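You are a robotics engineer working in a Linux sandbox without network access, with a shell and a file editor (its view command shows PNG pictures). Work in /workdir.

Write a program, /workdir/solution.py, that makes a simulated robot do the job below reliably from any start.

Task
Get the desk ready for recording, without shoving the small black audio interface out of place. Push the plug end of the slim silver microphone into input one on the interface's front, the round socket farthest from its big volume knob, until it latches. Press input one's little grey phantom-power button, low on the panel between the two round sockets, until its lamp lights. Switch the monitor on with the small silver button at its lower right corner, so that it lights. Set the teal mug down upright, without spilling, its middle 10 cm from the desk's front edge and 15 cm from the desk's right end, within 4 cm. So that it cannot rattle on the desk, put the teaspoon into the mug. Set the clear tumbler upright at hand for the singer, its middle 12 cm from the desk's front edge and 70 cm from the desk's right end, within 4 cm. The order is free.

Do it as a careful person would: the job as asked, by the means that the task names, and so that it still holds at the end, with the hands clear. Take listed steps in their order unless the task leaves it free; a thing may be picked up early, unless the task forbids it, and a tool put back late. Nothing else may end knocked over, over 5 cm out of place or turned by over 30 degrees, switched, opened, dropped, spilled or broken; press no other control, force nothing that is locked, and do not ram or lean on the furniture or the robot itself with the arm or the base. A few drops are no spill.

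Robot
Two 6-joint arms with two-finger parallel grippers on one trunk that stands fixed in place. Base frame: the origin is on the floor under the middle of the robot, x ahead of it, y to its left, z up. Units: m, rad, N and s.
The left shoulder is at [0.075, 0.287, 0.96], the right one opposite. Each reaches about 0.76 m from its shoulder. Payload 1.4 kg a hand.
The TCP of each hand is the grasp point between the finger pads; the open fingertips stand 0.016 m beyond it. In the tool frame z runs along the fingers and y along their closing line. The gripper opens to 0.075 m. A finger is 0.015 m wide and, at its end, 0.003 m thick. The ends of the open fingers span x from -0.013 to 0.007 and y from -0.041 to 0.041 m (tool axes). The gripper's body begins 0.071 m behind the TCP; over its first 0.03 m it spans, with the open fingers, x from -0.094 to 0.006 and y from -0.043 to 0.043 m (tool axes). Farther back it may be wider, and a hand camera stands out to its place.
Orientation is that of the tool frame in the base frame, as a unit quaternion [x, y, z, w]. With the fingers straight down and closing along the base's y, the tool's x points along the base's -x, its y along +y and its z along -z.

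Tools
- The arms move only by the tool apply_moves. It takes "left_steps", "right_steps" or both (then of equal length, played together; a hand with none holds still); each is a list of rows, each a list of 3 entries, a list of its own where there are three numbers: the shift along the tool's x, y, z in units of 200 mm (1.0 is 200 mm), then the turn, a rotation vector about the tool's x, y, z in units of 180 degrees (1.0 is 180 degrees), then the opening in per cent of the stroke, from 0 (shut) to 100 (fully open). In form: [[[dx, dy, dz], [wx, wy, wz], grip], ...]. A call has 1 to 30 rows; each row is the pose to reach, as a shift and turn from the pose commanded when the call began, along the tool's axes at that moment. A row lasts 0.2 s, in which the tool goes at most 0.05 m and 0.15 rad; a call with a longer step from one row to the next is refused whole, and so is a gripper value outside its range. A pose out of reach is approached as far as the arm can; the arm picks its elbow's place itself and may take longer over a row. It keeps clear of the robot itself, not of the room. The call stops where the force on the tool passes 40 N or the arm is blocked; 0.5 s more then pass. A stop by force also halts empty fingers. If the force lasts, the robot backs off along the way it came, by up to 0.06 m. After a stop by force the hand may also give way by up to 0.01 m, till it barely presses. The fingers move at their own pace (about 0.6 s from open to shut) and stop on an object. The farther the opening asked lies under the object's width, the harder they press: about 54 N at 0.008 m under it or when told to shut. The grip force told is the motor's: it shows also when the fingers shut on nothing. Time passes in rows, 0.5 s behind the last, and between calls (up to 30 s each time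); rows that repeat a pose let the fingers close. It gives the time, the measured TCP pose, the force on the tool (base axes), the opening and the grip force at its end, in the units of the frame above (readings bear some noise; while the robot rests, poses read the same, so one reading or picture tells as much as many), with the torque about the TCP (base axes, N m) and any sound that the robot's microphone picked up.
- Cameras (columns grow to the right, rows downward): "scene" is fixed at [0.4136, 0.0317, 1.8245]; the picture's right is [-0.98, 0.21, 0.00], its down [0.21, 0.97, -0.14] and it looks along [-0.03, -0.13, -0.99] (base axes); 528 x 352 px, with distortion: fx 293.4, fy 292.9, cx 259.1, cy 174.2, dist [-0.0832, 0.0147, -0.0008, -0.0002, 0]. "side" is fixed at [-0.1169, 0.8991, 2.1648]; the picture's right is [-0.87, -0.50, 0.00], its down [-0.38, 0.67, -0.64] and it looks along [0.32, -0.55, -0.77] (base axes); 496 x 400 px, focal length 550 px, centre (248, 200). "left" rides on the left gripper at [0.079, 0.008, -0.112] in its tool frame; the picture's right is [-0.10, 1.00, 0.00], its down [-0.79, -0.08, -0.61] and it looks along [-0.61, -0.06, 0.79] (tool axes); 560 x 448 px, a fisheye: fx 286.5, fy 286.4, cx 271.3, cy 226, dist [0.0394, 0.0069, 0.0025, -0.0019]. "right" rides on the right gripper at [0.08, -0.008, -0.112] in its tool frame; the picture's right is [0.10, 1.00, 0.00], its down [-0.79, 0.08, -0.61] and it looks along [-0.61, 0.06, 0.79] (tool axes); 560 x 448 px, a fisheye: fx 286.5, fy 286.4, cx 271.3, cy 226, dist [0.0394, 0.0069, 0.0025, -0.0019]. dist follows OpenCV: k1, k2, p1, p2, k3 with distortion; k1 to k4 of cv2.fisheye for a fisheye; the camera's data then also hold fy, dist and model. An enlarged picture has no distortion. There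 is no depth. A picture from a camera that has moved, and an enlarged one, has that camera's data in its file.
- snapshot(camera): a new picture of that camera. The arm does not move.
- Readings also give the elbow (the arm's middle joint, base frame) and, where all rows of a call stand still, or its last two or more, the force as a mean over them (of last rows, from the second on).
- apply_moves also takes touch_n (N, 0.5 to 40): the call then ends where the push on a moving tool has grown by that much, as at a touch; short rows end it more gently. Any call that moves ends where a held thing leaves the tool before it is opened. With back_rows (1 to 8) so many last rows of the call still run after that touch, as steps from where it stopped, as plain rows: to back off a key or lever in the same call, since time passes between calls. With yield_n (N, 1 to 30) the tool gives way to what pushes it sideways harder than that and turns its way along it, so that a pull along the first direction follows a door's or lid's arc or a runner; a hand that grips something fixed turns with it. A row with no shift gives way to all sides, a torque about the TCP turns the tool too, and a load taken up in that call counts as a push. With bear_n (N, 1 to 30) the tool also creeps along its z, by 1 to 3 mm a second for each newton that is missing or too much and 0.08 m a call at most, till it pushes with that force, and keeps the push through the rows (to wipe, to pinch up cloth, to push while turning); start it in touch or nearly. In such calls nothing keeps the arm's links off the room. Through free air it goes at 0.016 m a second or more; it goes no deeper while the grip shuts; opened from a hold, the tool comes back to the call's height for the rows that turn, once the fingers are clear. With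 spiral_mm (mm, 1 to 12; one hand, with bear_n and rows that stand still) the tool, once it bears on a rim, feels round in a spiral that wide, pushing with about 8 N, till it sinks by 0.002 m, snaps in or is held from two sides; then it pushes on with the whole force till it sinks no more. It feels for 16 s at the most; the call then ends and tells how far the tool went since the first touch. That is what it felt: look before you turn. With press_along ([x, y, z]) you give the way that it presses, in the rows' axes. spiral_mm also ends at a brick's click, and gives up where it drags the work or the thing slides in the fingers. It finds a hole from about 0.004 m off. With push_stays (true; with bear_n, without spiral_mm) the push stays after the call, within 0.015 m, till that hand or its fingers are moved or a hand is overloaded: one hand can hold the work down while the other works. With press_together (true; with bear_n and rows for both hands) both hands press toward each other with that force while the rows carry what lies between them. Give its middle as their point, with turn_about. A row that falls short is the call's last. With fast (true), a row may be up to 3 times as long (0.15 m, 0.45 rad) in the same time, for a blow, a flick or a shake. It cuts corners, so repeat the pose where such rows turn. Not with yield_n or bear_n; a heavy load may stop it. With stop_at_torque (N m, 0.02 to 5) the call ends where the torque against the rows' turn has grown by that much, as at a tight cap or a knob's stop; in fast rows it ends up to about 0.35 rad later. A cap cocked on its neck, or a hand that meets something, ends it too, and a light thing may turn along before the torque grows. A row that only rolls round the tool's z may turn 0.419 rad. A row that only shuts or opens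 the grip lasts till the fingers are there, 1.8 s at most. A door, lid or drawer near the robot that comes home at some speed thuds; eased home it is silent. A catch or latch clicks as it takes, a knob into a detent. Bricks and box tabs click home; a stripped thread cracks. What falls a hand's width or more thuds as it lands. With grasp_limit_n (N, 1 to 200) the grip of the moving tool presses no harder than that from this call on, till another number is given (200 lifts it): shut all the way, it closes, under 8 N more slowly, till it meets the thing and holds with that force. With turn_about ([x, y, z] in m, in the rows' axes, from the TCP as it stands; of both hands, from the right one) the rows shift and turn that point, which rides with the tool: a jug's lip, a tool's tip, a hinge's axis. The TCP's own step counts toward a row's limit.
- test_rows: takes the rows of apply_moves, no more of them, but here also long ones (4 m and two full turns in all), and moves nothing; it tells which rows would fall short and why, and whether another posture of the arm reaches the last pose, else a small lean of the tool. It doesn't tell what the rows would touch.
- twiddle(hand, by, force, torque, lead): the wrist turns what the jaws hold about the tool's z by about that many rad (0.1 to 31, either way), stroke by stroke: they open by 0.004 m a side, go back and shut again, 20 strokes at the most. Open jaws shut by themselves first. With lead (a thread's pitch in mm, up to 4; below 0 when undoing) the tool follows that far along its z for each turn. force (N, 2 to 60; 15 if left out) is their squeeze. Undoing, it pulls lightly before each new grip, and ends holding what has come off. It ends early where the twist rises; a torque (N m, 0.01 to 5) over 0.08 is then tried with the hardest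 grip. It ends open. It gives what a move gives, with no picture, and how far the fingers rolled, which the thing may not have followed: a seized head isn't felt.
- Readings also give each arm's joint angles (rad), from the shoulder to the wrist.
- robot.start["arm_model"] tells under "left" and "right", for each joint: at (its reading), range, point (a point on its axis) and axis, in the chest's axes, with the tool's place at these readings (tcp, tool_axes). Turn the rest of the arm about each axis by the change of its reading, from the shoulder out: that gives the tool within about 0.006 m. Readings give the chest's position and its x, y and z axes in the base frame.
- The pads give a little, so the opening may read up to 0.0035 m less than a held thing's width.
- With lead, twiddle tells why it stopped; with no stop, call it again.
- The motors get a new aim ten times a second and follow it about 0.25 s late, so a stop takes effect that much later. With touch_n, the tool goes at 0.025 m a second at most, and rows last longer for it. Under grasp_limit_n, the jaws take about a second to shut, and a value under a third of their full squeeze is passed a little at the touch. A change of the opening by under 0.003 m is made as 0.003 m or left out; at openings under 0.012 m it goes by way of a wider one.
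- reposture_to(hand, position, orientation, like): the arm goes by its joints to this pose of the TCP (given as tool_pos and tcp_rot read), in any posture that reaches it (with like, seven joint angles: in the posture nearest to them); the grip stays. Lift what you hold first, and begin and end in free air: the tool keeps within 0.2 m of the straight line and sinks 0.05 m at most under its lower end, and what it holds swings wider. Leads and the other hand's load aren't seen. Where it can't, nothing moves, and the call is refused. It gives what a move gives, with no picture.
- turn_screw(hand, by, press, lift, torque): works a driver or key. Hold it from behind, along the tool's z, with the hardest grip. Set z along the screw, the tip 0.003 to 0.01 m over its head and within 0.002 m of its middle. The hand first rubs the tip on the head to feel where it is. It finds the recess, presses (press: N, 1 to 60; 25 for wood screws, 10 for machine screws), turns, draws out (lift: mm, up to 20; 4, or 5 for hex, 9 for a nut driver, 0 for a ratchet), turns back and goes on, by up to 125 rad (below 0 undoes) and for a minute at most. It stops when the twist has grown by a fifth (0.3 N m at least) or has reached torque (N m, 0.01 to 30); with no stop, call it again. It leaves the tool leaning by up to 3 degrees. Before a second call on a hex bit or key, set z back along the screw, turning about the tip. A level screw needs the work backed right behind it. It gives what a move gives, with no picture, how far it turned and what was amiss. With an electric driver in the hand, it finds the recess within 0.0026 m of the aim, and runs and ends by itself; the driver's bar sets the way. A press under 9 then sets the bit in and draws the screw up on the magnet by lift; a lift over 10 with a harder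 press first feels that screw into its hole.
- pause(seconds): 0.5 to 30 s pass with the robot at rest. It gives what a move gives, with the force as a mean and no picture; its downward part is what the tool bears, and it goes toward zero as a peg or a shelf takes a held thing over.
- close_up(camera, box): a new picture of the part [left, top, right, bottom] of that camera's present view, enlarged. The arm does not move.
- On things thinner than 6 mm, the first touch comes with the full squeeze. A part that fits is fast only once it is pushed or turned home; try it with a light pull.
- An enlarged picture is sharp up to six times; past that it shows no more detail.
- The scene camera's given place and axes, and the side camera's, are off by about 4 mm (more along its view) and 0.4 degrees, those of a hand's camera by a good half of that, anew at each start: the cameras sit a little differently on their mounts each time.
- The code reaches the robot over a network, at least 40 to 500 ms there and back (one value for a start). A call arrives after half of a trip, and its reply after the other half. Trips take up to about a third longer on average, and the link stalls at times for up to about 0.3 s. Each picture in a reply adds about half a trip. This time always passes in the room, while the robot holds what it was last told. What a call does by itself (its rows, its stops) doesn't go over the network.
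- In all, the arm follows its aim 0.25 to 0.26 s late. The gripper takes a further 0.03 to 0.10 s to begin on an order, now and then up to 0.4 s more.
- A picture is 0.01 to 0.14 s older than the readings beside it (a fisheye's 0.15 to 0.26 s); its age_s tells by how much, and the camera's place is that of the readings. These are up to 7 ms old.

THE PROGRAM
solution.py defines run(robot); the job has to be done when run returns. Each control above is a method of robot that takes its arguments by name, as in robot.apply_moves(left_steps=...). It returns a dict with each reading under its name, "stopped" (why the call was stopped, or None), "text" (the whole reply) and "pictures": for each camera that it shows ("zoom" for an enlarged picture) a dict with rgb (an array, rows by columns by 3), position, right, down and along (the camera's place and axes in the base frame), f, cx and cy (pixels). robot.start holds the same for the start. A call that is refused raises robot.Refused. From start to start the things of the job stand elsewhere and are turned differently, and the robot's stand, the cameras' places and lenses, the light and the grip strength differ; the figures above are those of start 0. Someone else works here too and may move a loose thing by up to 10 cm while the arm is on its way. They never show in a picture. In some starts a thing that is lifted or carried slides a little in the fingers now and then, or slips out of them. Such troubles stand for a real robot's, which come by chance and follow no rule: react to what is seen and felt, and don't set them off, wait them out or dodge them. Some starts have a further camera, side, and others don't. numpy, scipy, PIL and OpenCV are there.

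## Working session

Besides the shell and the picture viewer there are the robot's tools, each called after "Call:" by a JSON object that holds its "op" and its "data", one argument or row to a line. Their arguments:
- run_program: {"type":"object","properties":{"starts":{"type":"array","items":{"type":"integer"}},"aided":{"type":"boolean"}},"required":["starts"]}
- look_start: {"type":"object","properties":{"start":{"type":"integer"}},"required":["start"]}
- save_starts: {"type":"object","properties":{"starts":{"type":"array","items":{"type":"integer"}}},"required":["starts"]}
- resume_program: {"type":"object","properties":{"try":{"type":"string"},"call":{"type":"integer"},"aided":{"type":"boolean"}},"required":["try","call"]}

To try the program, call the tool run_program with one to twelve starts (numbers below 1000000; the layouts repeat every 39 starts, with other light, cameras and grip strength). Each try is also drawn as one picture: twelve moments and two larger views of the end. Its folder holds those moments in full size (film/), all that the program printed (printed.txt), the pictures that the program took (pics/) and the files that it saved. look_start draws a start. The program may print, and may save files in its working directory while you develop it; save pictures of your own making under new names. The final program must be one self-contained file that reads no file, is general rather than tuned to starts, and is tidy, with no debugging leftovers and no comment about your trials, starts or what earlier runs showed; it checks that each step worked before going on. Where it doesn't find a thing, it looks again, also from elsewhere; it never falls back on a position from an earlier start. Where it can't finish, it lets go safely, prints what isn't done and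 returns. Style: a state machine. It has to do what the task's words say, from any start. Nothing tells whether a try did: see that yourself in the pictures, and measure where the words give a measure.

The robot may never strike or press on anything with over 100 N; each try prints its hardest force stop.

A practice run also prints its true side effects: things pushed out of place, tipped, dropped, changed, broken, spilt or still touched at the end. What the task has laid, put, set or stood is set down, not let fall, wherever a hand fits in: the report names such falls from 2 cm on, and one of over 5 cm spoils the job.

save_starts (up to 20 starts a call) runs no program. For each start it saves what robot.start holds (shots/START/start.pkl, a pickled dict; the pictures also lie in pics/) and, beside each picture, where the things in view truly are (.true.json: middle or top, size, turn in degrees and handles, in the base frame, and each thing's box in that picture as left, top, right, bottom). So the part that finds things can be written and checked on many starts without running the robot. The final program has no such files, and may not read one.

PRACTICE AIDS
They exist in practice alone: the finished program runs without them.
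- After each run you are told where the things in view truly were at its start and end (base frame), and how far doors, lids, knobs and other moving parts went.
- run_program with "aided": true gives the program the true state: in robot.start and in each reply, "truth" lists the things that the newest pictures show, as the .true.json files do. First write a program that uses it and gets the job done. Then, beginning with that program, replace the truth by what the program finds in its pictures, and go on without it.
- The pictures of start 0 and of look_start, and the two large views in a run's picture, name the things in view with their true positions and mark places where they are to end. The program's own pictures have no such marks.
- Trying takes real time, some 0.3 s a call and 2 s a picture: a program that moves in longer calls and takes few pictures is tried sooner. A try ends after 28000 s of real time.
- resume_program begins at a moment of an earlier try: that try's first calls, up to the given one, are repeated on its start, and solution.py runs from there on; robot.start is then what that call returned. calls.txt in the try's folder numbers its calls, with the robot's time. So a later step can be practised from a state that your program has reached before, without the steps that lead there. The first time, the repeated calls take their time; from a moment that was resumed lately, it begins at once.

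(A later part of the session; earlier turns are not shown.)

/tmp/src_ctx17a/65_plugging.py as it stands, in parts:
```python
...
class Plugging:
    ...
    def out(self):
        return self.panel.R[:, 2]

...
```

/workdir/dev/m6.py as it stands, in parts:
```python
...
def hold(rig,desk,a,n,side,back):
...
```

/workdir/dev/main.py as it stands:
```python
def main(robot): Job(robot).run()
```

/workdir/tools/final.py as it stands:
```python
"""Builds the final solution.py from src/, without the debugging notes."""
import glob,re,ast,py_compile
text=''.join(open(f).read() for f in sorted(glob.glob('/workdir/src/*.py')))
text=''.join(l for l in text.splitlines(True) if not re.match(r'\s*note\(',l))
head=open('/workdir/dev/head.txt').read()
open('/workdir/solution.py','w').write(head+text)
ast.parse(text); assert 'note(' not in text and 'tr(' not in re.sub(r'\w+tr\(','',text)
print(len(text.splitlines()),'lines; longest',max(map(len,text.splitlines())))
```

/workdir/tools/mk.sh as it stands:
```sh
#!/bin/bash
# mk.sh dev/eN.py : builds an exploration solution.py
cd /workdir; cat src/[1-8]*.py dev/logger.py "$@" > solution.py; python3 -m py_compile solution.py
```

```bash
cd /workdir && python3 tools/final.py && cat > /tmp/t78.py <<'E'
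import pickle,glob,numpy as np,os,sys
for d in sorted(glob.glob('/workdir/runs/06[3468]_*')+glob.glob('/workdir/runs/07[23]_*')+glob.glob('/workdir/runs/069_*')):
    if not os.path.exists(d+'/log.pkl'): continue
    L=pickle.load(open(d+'/log.pkl','rb')); out=[]; t=0; last=None
    for n,k,r in L:
        t=r.get('time',t)
        T={x['name']:x for x in r.get('truth',[])}
        if 'headphone plug' in T and n!='start':
            p=T['headphone plug']; key=(tuple(p['centre']),p.get('tilt'))
            if key!=last: out.append((round(t),p['centre'],p.get('yaw'),p.get('tilt'),n,k.get('camera'))); last=key
    if out: print(d[-12:],len(out),out[:4])
L=pickle.load(open('/workdir/runs/073_start0/log.pkl','rb'))
print([x for x in L[0][2]['truth'] if x['name'] in('headphone plug','audio interface')])
E
python3 /tmp/t78.py | cut -c1-330 | tail -40
```

```text
2343 lines; longest 120
068_start322 19 [(1, [0.452, -0.108, 0.755], -84.0, 78, 'reposture_to', None), (302, [0.453, -0.108, 0.755], -84.0, 78, 'apply_moves', None), (303, [0.452, -0.108, 0.755], -84.0, 78, 'apply_moves', None), (304, [0.453, -0.108, 0.754], -84.0, 78, 'apply_moves', None)]
068_start324 9 [(1, [0.552, -0.208, 0.755], -84.0, 78, 'reposture_to', None), (142, [0.552, -0.208, 0.754], -84.0, 78, 'apply_moves', None), (143, [0.553, -0.208, 0.755], -84.0, 78, 'apply_moves', None), (144, [0.551, -0.207, 0.755], -84.0, 81, 'apply_moves', None)]
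068_start325 20 [(1, [0.502, -0.158, 0.755], -84.0, 78, 'reposture_to', None), (240, [0.503, -0.158, 0.754], -84.0, 78, 'apply_moves', None), (241, [0.502, -0.158, 0.754], -84.0, 78, 'apply_moves', None), (245, [0.498, -0.156, 0.756], -84.0, 86, 'apply_moves', None)]
068_start326 12 [(7, [0.452, -0.108, 0.755], -84.0, 78, 'apply_moves', None), (222, [0.453, -0.108, 0.754], -84.0, 78, 'apply_moves', None), (224, [0.45, -0.107, 0.756], -84.0, 82, 'apply_moves', None), (227, [0.448, -0.106, 0.756], -85.0, 86, 'apply_moves', None)]
068_start327 12 [(1, [0.552, -0.158, 0.755], -84.0, 78, 'reposture_to', None), (147, [0.553, -0.158, 0.754], -84.0, 78, 'apply_moves', None), (149, [0.552, -0.158, 0.754], -84.0, 78, 'apply_moves', None), (152, [0.548, -0.156, 0.756], -85.0, 86, 'apply_moves', None)]
068_start328 22 [(1, [0.502, -0.208, 0.755], -84.0, 78, 'reposture_to', None), (212, [0.502, -0.208, 0.754], -84.0, 78, 'apply_moves', None), (215, [0.502, -0.208, 0.755], -84.0, 79, 'apply_moves', None), (218, [0.498, -0.206, 0.756], -84.0, 86, 'apply_moves', None)]
068_start329 9 [(1, [0.552, -0.208, 0.755], -84.0, 78, 'reposture_to', None), (153, [0.552, -0.208, 0.754], -84.0, 78, 'apply_moves', None), (156, [0.552, -0.208, 0.755], -84.0, 80, 'apply_moves', None), (159, [0.548, -0.206, 0.756], -84.0, 86, 'apply_moves', None)]
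069_start332 10 [(1, [0.465, -0.167, 0.755], -79.0, 79, 'reposture_to', None), (187, [0.466, -0.167, 0.755], -79.0, 79, 'apply_moves', None), (189, [0.465, -0.167, 0.755], -79.0, 80, 'apply_moves', None), (192, [0.462, -0.165, 0.756], -79.0, 86, 'apply_moves', None)]
069_start333 9 [(1, [0.452, -0.158, 0.755], -84.0, 78, 'reposture_to', None), (237, [0.453, -0.158, 0.754], -84.0, 78, 'apply_moves', None), (240, [0.452, -0.158, 0.754], -84.0, 78, 'apply_moves', None), (243, [0.448, -0.156, 0.755], -84.0, 86, 'apply_moves', None)]
069_start335 13 [(1, [0.552, -0.158, 0.755], -84.0, 78, 'reposture_to', None), (159, [0.553, -0.158, 0.755], -84.0, 78, 'apply_moves', None), (162, [0.552, -0.158, 0.754], -84.0, 79, 'apply_moves', None), (165, [0.548, -0.156, 0.756], -85.0, 86, 'apply_moves', None)]
069_start336 15 [(1, [0.552, -0.158, 0.755], -84.0, 78, 'reposture_to', None), (215, [0.553, -0.158, 0.754], -84.0, 78, 'apply_moves', None), (217, [0.551, -0.157, 0.755], -84.0, 81, 'apply_moves', None), (220, [0.548, -0.156, 0.756], -85.0, 86, 'apply_moves', None)]
069_start337 18 [(1, [0.552, -0.208, 0.755], -84.0, 78, 'reposture_to', None), (155, [0.552, -0.208, 0.754], -84.0, 78, 'apply_moves', None), (156, [0.551, -0.207, 0.755], -84.0, 81, 'apply_moves', None), (160, [0.548, -0.206, 0.756], -85.0, 86, 'apply_moves', None)]
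069_start338 7 [(1, [0.552, -0.208, 0.755], -84.0, 78, 'reposture_to', None), (150, [0.552, -0.208, 0.754], -84.0, 78, 'apply_moves', None), (151, [0.553, -0.208, 0.754], -84.0, 78, 'apply_moves', None), (152, [0.551, -0.207, 0.755], -84.0, 81, 'apply_moves', None)]
069_start339 22 [(41, [0.502, -0.158, 0.755], -84.0, 78, 'apply_moves', None), (348, [0.503, -0.158, 0.755], -84.0, 78, 'apply_moves', None), (350, [0.502, -0.158, 0.754], -84.0, 78, 'apply_moves', None), (351, [0.501, -0.157, 0.755], -84.0, 81, 'apply_moves', None)]
069_start340 14 [(1, [0.565, -0.167, 0.755], -79.0, 79, 'reposture_to', None), (161, [0.566, -0.167, 0.755], -79.0, 79, 'apply_moves', None), (164, [0.565, -0.167, 0.755], -79.0, 80, 'apply_moves', None), (167, [0.562, -0.165, 0.756], -79.0, 86, 'apply_moves', None)]
069_start341 16 [(1, [0.515, -0.217, 0.755], -79.0, 79, 'reposture_to', None), (169, [0.516, -0.217, 0.755], -79.0, 79, 'apply_moves', None), (173, [0.515, -0.217, 0.755], -79.0, 80, 'apply_moves', None), (176, [0.512, -0.215, 0.756], -79.0, 86, 'apply_moves', None)]
069_start342 15 [(1, [0.502, -0.108, 0.755], -84.0, 78, 'reposture_to', None), (174, [0.503, -0.108, 0.755], -84.0, 78, 'apply_moves', None), (176, [0.503, -0.108, 0.754], -84.0, 78, 'apply_moves', None), (178, [0.502, -0.108, 0.754], -84.0, 79, 'apply_moves', None)]
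069_start343 13 [(1, [0.515, -0.217, 0.755], -79.0, 79, 'reposture_to', None), (46, [0.516, -0.217, 0.755], -79.0, 79, 'apply_moves', None), (46, [0.515, -0.217, 0.755], -79.0, 80, 'apply_moves', None), (48, [0.516, -0.217, 0.755], -79.0, 79, 'apply_moves', None)]
069_start344 40 [(7, [0.452, -0.158, 0.755], -84.0, 78, 'apply_moves', None), (250, [0.452, -0.158, 0.754], -84.0, 78, 'apply_moves', None), (252, [0.453, -0.158, 0.754], -84.0, 78, 'apply_moves', None), (254, [0.452, -0.158, 0.754], -84.0, 79, 'apply_moves', None)]
s/072_start0 78 [(1, [0.502, -0.158, 0.755], -84.0, 78, 'reposture_to', None), (39, [0.503, -0.158, 0.755], -84.0, 78, 'apply_moves', None), (40, [0.502, -0.158, 0.754], -84.0, 78, 'apply_moves', None), (42, [0.502, -0.157, 0.755], -84.0, 80, 'apply_moves', None)]
s/072_start1 55 [(1, [0.515, -0.217, 0.755], -79.0, 79, 'reposture_to', None), (36, [0.516, -0.217, 0.755], -79.0, 79, 'apply_moves', None), (37, [0.515, -0.217, 0.755], -79.0, 79, 'apply_moves', None), (39, [0.514, -0.216, 0.755], -79.0, 81, 'apply_moves', None)]
/072_start11 76 [(1, [0.602, -0.158, 0.755], -84.0, 78, 'reposture_to', None), (34, [0.603, -0.158, 0.755], -84.0, 78, 'apply_moves', None), (36, [0.601, -0.157, 0.755], -84.0, 81, 'apply_moves', None), (38, [0.598, -0.156, 0.756], -85.0, 86, 'apply_moves', None)]
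/072_start18 60 [(26, [0.552, -0.108, 0.755], -84.0, 78, 'apply_moves', None), (36, [0.553, -0.108, 0.754], -84.0, 78, 'apply_moves', None), (38, [0.551, -0.107, 0.755], -84.0, 81, 'apply_moves', None), (41, [0.548, -0.106, 0.756], -85.0, 87, 'apply_moves', None)]
s/072_start2 70 [(1, [0.552, -0.208, 0.755], -84.0, 78, 'reposture_to', None), (34, [0.553, -0.208, 0.754], -84.0, 78, 'apply_moves', None), (35, [0.552, -0.208, 0.754], -84.0, 78, 'apply_moves', None), (38, [0.548, -0.206, 0.756], -84.0, 86, 'apply_moves', None)]
/072_start21 48 [(1, [0.452, -0.158, 0.755], -84.0, 78, 'reposture_to', None), (40, [0.452, -0.158, 0.754], -84.0, 78, 'apply_moves', None), (45, [0.448, -0.156, 0.755], -85.0, 86, 'apply_moves', None), (74, [0.45, -0.157, 0.756], -84.0, 84, 'apply_moves', None)]
/072_start27 28 [(1, [0.502, -0.158, 0.755], -84.0, 78, 'reposture_to', None), (35, [0.502, -0.158, 0.755], -84.0, 79, 'apply_moves', None), (36, [0.502, -0.158, 0.755], -84.0, 78, 'apply_moves', None), (37, [0.503, -0.158, 0.754], -84.0, 78, 'apply_moves', None)]
/072_start30 31 [(1, [0.502, -0.108, 0.755], -84.0, 78, 'reposture_to', None), (34, [0.503, -0.108, 0.755], -84.0, 78, 'apply_moves', None), (36, [0.502, -0.108, 0.754], -84.0, 78, 'apply_moves', None), (38, [0.501, -0.107, 0.755], -84.0, 82, 'apply_moves', None)]
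s/072_start5 75 [(1, [0.515, -0.167, 0.755], -79.0, 79, 'reposture_to', None), (35, [0.516, -0.167, 0.755], -79.0, 79, 'apply_moves', None), (38, [0.515, -0.167, 0.755], -79.0, 81, 'apply_moves', None), (41, [0.512, -0.165, 0.756], -79.0, 86, 'apply_moves', None)]
s/072_start9 70 [(1, [0.452, -0.158, 0.755], -84.0, 78, 'reposture_to', None), (43, [0.448, -0.156, 0.756], -85.0, 86, 'apply_moves', None), (71, [0.452, -0.158, 0.755], -84.0, 80, 'apply_moves', None), (74, [0.453, -0.158, 0.755], -84.0, 78, 'apply_moves', None)]
s/073_start0 20 [(1, [0.502, -0.158, 0.755], -84.0, 78, 'reposture_to', None), (40, [0.502, -0.158, 0.754], -84.0, 78, 'apply_moves', None), (42, [0.502, -0.158, 0.755], -84.0, 80, 'apply_moves', None), (45, [0.498, -0.156, 0.755], -84.0, 86, 'apply_moves', None)]
s/073_start1 8 [(1, [0.515, -0.217, 0.755], -79.0, 79, 'reposture_to', None), (36, [0.516, -0.217, 0.755], -79.0, 79, 'apply_moves', None), (38, [0.515, -0.217, 0.755], -79.0, 80, 'apply_moves', None), (41, [0.512, -0.216, 0.755], -79.0, 86, 'apply_moves', None)]
/073_start10 13 [(1, [0.452, -0.108, 0.755], -84.0, 78, 'reposture_to', None), (34, [0.452, -0.108, 0.754], -84.0, 78, 'apply_moves', None), (36, [0.45, -0.106, 0.756], -84.0, 84, 'apply_moves', None), (39, [0.448, -0.106, 0.755], -85.0, 86, 'apply_moves', None)]
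/073_start11 12 [(1, [0.602, -0.158, 0.755], -84.0, 78, 'reposture_to', None), (34, [0.603, -0.158, 0.755], -84.0, 78, 'apply_moves', None), (36, [0.6, -0.157, 0.756], -84.0, 83, 'apply_moves', None), (38, [0.598, -0.156, 0.755], -85.0, 86, 'apply_moves', None)]
/073_start18 16 [(25, [0.552, -0.108, 0.755], -84.0, 78, 'apply_moves', None), (37, [0.55, -0.107, 0.756], -84.0, 82, 'apply_moves', None), (40, [0.548, -0.106, 0.756], -85.0, 86, 'apply_moves', None), (57, [0.549, -0.106, 0.756], -85.0, 86, 'pause', None)]
s/073_start2 7 [(1, [0.552, -0.208, 0.755], -84.0, 78, 'reposture_to', None), (34, [0.553, -0.208, 0.754], -84.0, 78, 'apply_moves', None), (36, [0.552, -0.208, 0.754], -84.0, 78, 'apply_moves', None), (38, [0.552, -0.208, 0.753], -84.0, 78, 'apply_moves', None)]
/073_start27 17 [(1, [0.502, -0.158, 0.755], -84.0, 78, 'reposture_to', None), (36, [0.503, -0.158, 0.754], -84.0, 78, 'apply_moves', None), (38, [0.502, -0.158, 0.754], -84.0, 79, 'apply_moves', None), (41, [0.498, -0.156, 0.755], -84.0, 86, 'apply_moves', None)]
/073_start30 8 [(1, [0.502, -0.108, 0.755], -84.0, 78, 'reposture_to', None), (36, [0.502, -0.108, 0.754], -84.0, 78, 'apply_moves', None), (39, [0.501, -0.107, 0.755], -84.0, 82, 'apply_moves', None), (42, [0.498, -0.106, 0.756], -85.0, 86, 'apply_moves', None)]
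s/073_start5 15 [(1, [0.515, -0.167, 0.755], -79.0, 79, 'reposture_to', None), (34, [0.516, -0.167, 0.755], -79.0, 79, 'apply_moves', None), (36, [0.515, -0.167, 0.755], -79.0, 81, 'apply_moves', None), (40, [0.512, -0.166, 0.755], -79.0, 86, 'apply_moves', None)]
s/073_start9 15 [(1, [0.452, -0.158, 0.755], -84.0, 78, 'reposture_to', None), (42, [0.448, -0.156, 0.755], -85.0, 86, 'apply_moves', None), (60, [0.449, -0.156, 0.755], -85.0, 86, 'pause', None), (76, [0.448, -0.156, 0.755], -85.0, 86, 'pause', None)]
[{'name': 'audio interface', 'centre': [0.555, -0.057, 0.761], 'size': [0.213, 0.043, 0.129], 'yaw': -84.0, 'tilt': 81, 'foot_top_z': [0.728, 0.795]}, {'name': 'headphone plug', 'centre': [0.502, -0.158, 0.755], 'size': [0.01, 0.03, 0.046], 'yaw': -84.0, 'tilt': 78, 'foot_top_z': [0.736, 0.774]}]
```

```bash
cd /workdir && cmp solution.py /tmp/solution_ctx17a.py; cat > /tmp/t79.py <<'E'
import pickle,glob,numpy as np,os,sys
for d in sys.argv[1:]:
    L=pickle.load(open(d+'/log.pkl','rb')); t=0; rows=[]; held=False; B=None
    for n,k,r in L:
        t=r.get('time',t); by=r.get('by',[])
        if 'bear_on_lid' in by or ('lean' in by and 'right_steps' in k): held=held or t
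        T={x['name']:x for x in r.get('truth',[])}
        if not held: continue
        if 'right_steps' in k and 'lean' not in by: break
        B=T.get('audio interface',B)
        if 'headphone plug' in T and B:
            p=T['headphone plug']; rows.append((t-held,*p['centre'],p['tilt'],p['foot_top_z'][0],*B['centre']))
    if not rows: print(d,'none'); continue
    R=np.array(rows); base=R[min(np.searchsorted(R[:,0],4),len(R)-1)]
    col=np.where(R[:,8]<0.756)[0]; end=col[0] if len(col) else len(R)-1
    idx=sorted(set([int(i) for i in np.linspace(np.searchsorted(R[:,0],4),max(end-1,0),5)]+[end,len(R)-1]))
    print(d[-11:],'COL' if len(col) else 'ok ',' '.join('%d:(%d,%d,%d|t%d|b%d)'%(R[i,0],*np.round((R[i,1:4]-base[1:4])*1e3),R[i,4],round((R[i,7]-base[7])*1e3)) for i in idx if i<len(R)))
E
python3 /tmp/t79.py runs/064_* runs/066_* runs/073_* runs/068_start312 runs/068_start325 runs/069_start333
```

```text
/064_start0 COL 9:(0,0,0|t86|b0) 132:(1,-1,0|t86|b-2) 262:(1,-2,0|t86|b-3) 391:(3,-4,0|t86|b-5) 519:(5,-6,0|t86|b-7) 525:(7,6,-14|t89|b-7) 623:(7,7,-15|t90|b-5)
/064_start1 ok  9:(0,0,0|t86|b0) 134:(0,-2,0|t86|b-3) 261:(0,-4,0|t86|b-5) 391:(1,-6,0|t86|b-8) 521:(2,-9,-1|t86|b-12) 524:(1,-8,1|t86|b-11)
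064_start10 COL 8:(0,0,0|t86|b0) 113:(1,-1,0|t86|b-3) 222:(2,-2,0|t86|b-7) 329:(2,-5,-1|t86|b-10) 434:(3,-8,-2|t86|b-15) 436:(0,-9,-15|t90|b-21) 526:(-1,-8,-15|t89|b-22)
064_start11 COL 9:(0,0,0|t86|b0) 37:(0,0,0|t86|b0) 67:(0,0,0|t86|b-1) 99:(5,-3,0|t86|b-3) 127:(4,-4,-1|t87|b-3) 130:(3,6,-14|t90|b7) 612:(1,19,-13|t90|b12)
064_start18 COL 8:(0,0,0|t87|b0) 19:(0,0,0|t86|b0) 31:(0,0,0|t87|b0) 48:(0,0,0|t86|b-1) 61:(0,0,0|t86|b-1) 63:(-6,14,-16|t91|b2) 543:(-10,21,-15|t90|b3)
/064_start2 COL 9:(0,0,0|t86|b0) 52:(0,0,0|t86|b-1) 100:(1,-1,0|t86|b-2) 149:(1,-1,0|t86|b-2) 197:(0,-1,0|t86|b-3) 199:(-4,2,-15|t87|b-9) 665:(-5,6,-15|t90|b-9)
064_start28 ok  8:(0,0,0|t86|b0) 153:(1,-1,0|t86|b-3) 297:(0,-2,0|t86|b-5) 443:(2,-4,0|t86|b-8) 597:(3,-9,-1|t86|b-14) 600:(2,-9,0|t87|b-15)
064_start30 COL 8:(0,0,0|t86|b0) 32:(0,0,0|t86|b0) 55:(0,0,0|t86|b0) 82:(0,0,0|t86|b-1) 110:(1,-2,-1|t87|b-1) 111:(0,-9,-15|t90|b-3) 536:(0,-9,-14|t90|b-2)
064_start34 COL 9:(0,0,0|t86|b0) 93:(0,0,1|t86|b-2) 184:(1,-2,1|t86|b-4) 267:(1,-3,1|t86|b-6) 357:(2,-7,-1|t86|b-12) 359:(-3,-6,-14|t88|b-19) 524:(-6,1,-14|t89|b-14)
/064_start5 COL 8:(0,0,0|t86|b0) 103:(0,-1,0|t86|b-2) 203:(0,-2,0|t86|b-3) 298:(1,-3,-1|t86|b-6) 399:(5,-12,-7|t86|b-18) 401:(3,-12,-15|t89|b-19) 523:(2,-11,-14|t89|b-19)
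/064_start6 ok  9:(0,0,0|t86|b0) 139:(0,-1,0|t86|b-2) 277:(6,-4,0|t86|b-6) 415:(6,-8,0|t86|b-10) 554:(6,-11,-1|t86|b-14) 557:(6,-11,0|t86|b-14)
/064_start9 COL 9:(0,0,0|t86|b0) 32:(-1,0,0|t86|b0) 56:(-1,0,0|t86|b0) 80:(0,0,0|t86|b-1) 107:(-1,0,0|t86|b-1) 109:(-1,-4,-15|t90|b2) 820:(0,-3,-14|t90|b2)
/066_start0 COL 9:(0,0,0|t86|b0) 107:(0,0,0|t86|b-1) 207:(0,-2,0|t86|b-2) 309:(0,-2,0|t86|b-3) 407:(1,-4,0|t86|b-5) 408:(3,-13,-14|t90|b-6) 608:(3,-13,-14|t90|b-6)
/066_start1 ok  9:(0,0,0|t86|b0) 127:(0,-1,0|t86|b-1) 245:(0,-2,0|t86|b-3) 361:(1,-3,0|t86|b-5) 483:(2,-6,0|t87|b-7) 487:(2,-5,2|t87|b-6)
066_start24 ok  9:(0,0,0|t86|b0) 123:(1,0,0|t86|b-1) 234:(1,-2,0|t86|b-2) 350:(2,-3,0|t86|b-3) 470:(2,-4,0|t87|b-5) 473:(2,-4,2|t87|b-5)
066_start27 COL 8:(0,0,0|t86|b0) 24:(0,0,0|t86|b0) 41:(2,-2,0|t86|b-1) 58:(2,-2,0|t86|b-2) 75:(2,-2,0|t86|b-2) 78:(-1,11,-14|t89|b0) 605:(-2,12,-14|t90|b0)
/066_start3 COL 8:(0,0,0|t86|b0) 116:(-1,-1,1|t86|b-1) 226:(3,-3,1|t86|b-4) 339:(4,-5,1|t86|b-7) 450:(5,-10,-1|t86|b-12) 452:(0,-11,-14|t89|b-20) 498:(0,-8,-14|t90|b-18)
066_start30 COL 8:(0,0,0|t86|b0) 89:(0,0,0|t86|b-1) 170:(0,-1,0|t86|b-1) 252:(1,-2,0|t86|b-2) 335:(2,-3,-1|t86|b-5) 337:(-4,4,-15|t90|b-7) 576:(-7,8,-15|t89|b-4)
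/066_start4 COL 9:(0,0,0|t84|b0) 25:(-1,1,0|t87|b1) 42:(-2,3,0|t88|b3) 60:(-2,4,-1|t88|b4) 78:(-1,5,-2|t88|b5) 80:(-6,12,-13|t90|b13) 626:(-6,12,-13|t90|b12)
/066_start9 COL 8:(0,0,0|t86|b0) 52:(-1,0,0|t86|b0) 94:(0,-1,0|t86|b-1) 139:(0,-1,0|t86|b-1) 183:(-1,-1,0|t86|b-2) 184:(4,-2,-15|t87|b-10) 713:(1,-1,-15|t89|b-10)
/073_start0 ok  4:(0,0,0|t86|b0) 99:(1,0,0|t86|b-1) 226:(1,-1,0|t86|b-1) 352:(1,-2,0|t86|b-2) 462:(1,-2,1|t86|b-3) 466:(2,-3,1|t84|b-4)
/073_start1 ok  4:(0,0,0|t86|b0) 99:(0,0,0|t86|b-1) 224:(0,0,0|t86|b-2) 350:(0,-1,0|t86|b-2) 460:(0,-2,0|t86|b-3) 463:(3,-3,0|t81|b-5)
073_start10 ok  4:(0,0,0|t86|b0) 98:(1,0,0|t86|b-1) 223:(1,-1,0|t86|b-1) 347:(1,-1,0|t86|b-2) 456:(1,-2,0|t86|b-3) 460:(1,-2,2|t85|b-3)
073_start11 ok  4:(0,0,0|t86|b0) 99:(0,0,0|t86|b0) 224:(0,-1,0|t86|b-1) 350:(1,-1,0|t86|b-1) 460:(0,-1,0|t86|b-2) 463:(3,-2,0|t82|b-3)
073_start18 ok  4:(0,0,0|t86|b0) 98:(0,0,0|t86|b-1) 222:(0,-1,0|t86|b-1) 346:(0,-1,0|t86|b-2) 455:(1,-1,0|t86|b-2) 459:(2,-2,0|t83|b-3)
/073_start2 ok  4:(0,0,0|t78|b0) 97:(0,-1,0|t78|b0) 222:(0,-1,0|t78|b0) 346:(0,-1,0|t78|b0) 455:(0,-1,0|t78|b0) 459:(1,0,1|t78|b0)
073_start27 COL 4:(0,0,0|t86|b0) 66:(0,0,0|t86|b-1) 160:(0,-1,0|t86|b-1) 238:(0,-1,0|t86|b-2) 331:(0,-2,0|t86|b-3) 347:(4,-13,-13|t90|b-6) 350:(4,-13,-13|t90|b-6)
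073_start30 ok  4:(0,0,0|t86|b0) 99:(0,0,0|t86|b0) 225:(0,0,0|t86|b-1) 351:(0,-1,0|t86|b-1) 461:(0,-1,0|t86|b-1) 464:(3,-1,1|t82|b-3)
/073_start5 ok  4:(0,0,0|t86|b0) 98:(0,0,0|t86|b-1) 223:(0,-1,0|t86|b-2) 347:(0,-1,0|t86|b-3) 456:(1,-2,0|t86|b-4) 460:(3,-3,0|t81|b-5)
/073_start9 ok  5:(0,0,0|t86|b0) 100:(1,0,0|t86|b-1) 227:(1,-1,0|t86|b-2) 353:(1,-2,0|t86|b-3) 464:(2,-5,0|t86|b-7) 468:(5,-7,-2|t79|b-10)
68_start312 ok  0:(0,0,0|t78|b0)
68_start325 ok  0:(0,0,0|t78|b0)
69_start333 ok  0:(0,0,0|t78|b0)
```

```bash
cd /workdir
tools/mk.sh dev/main.py
```

```text
(no output)
```

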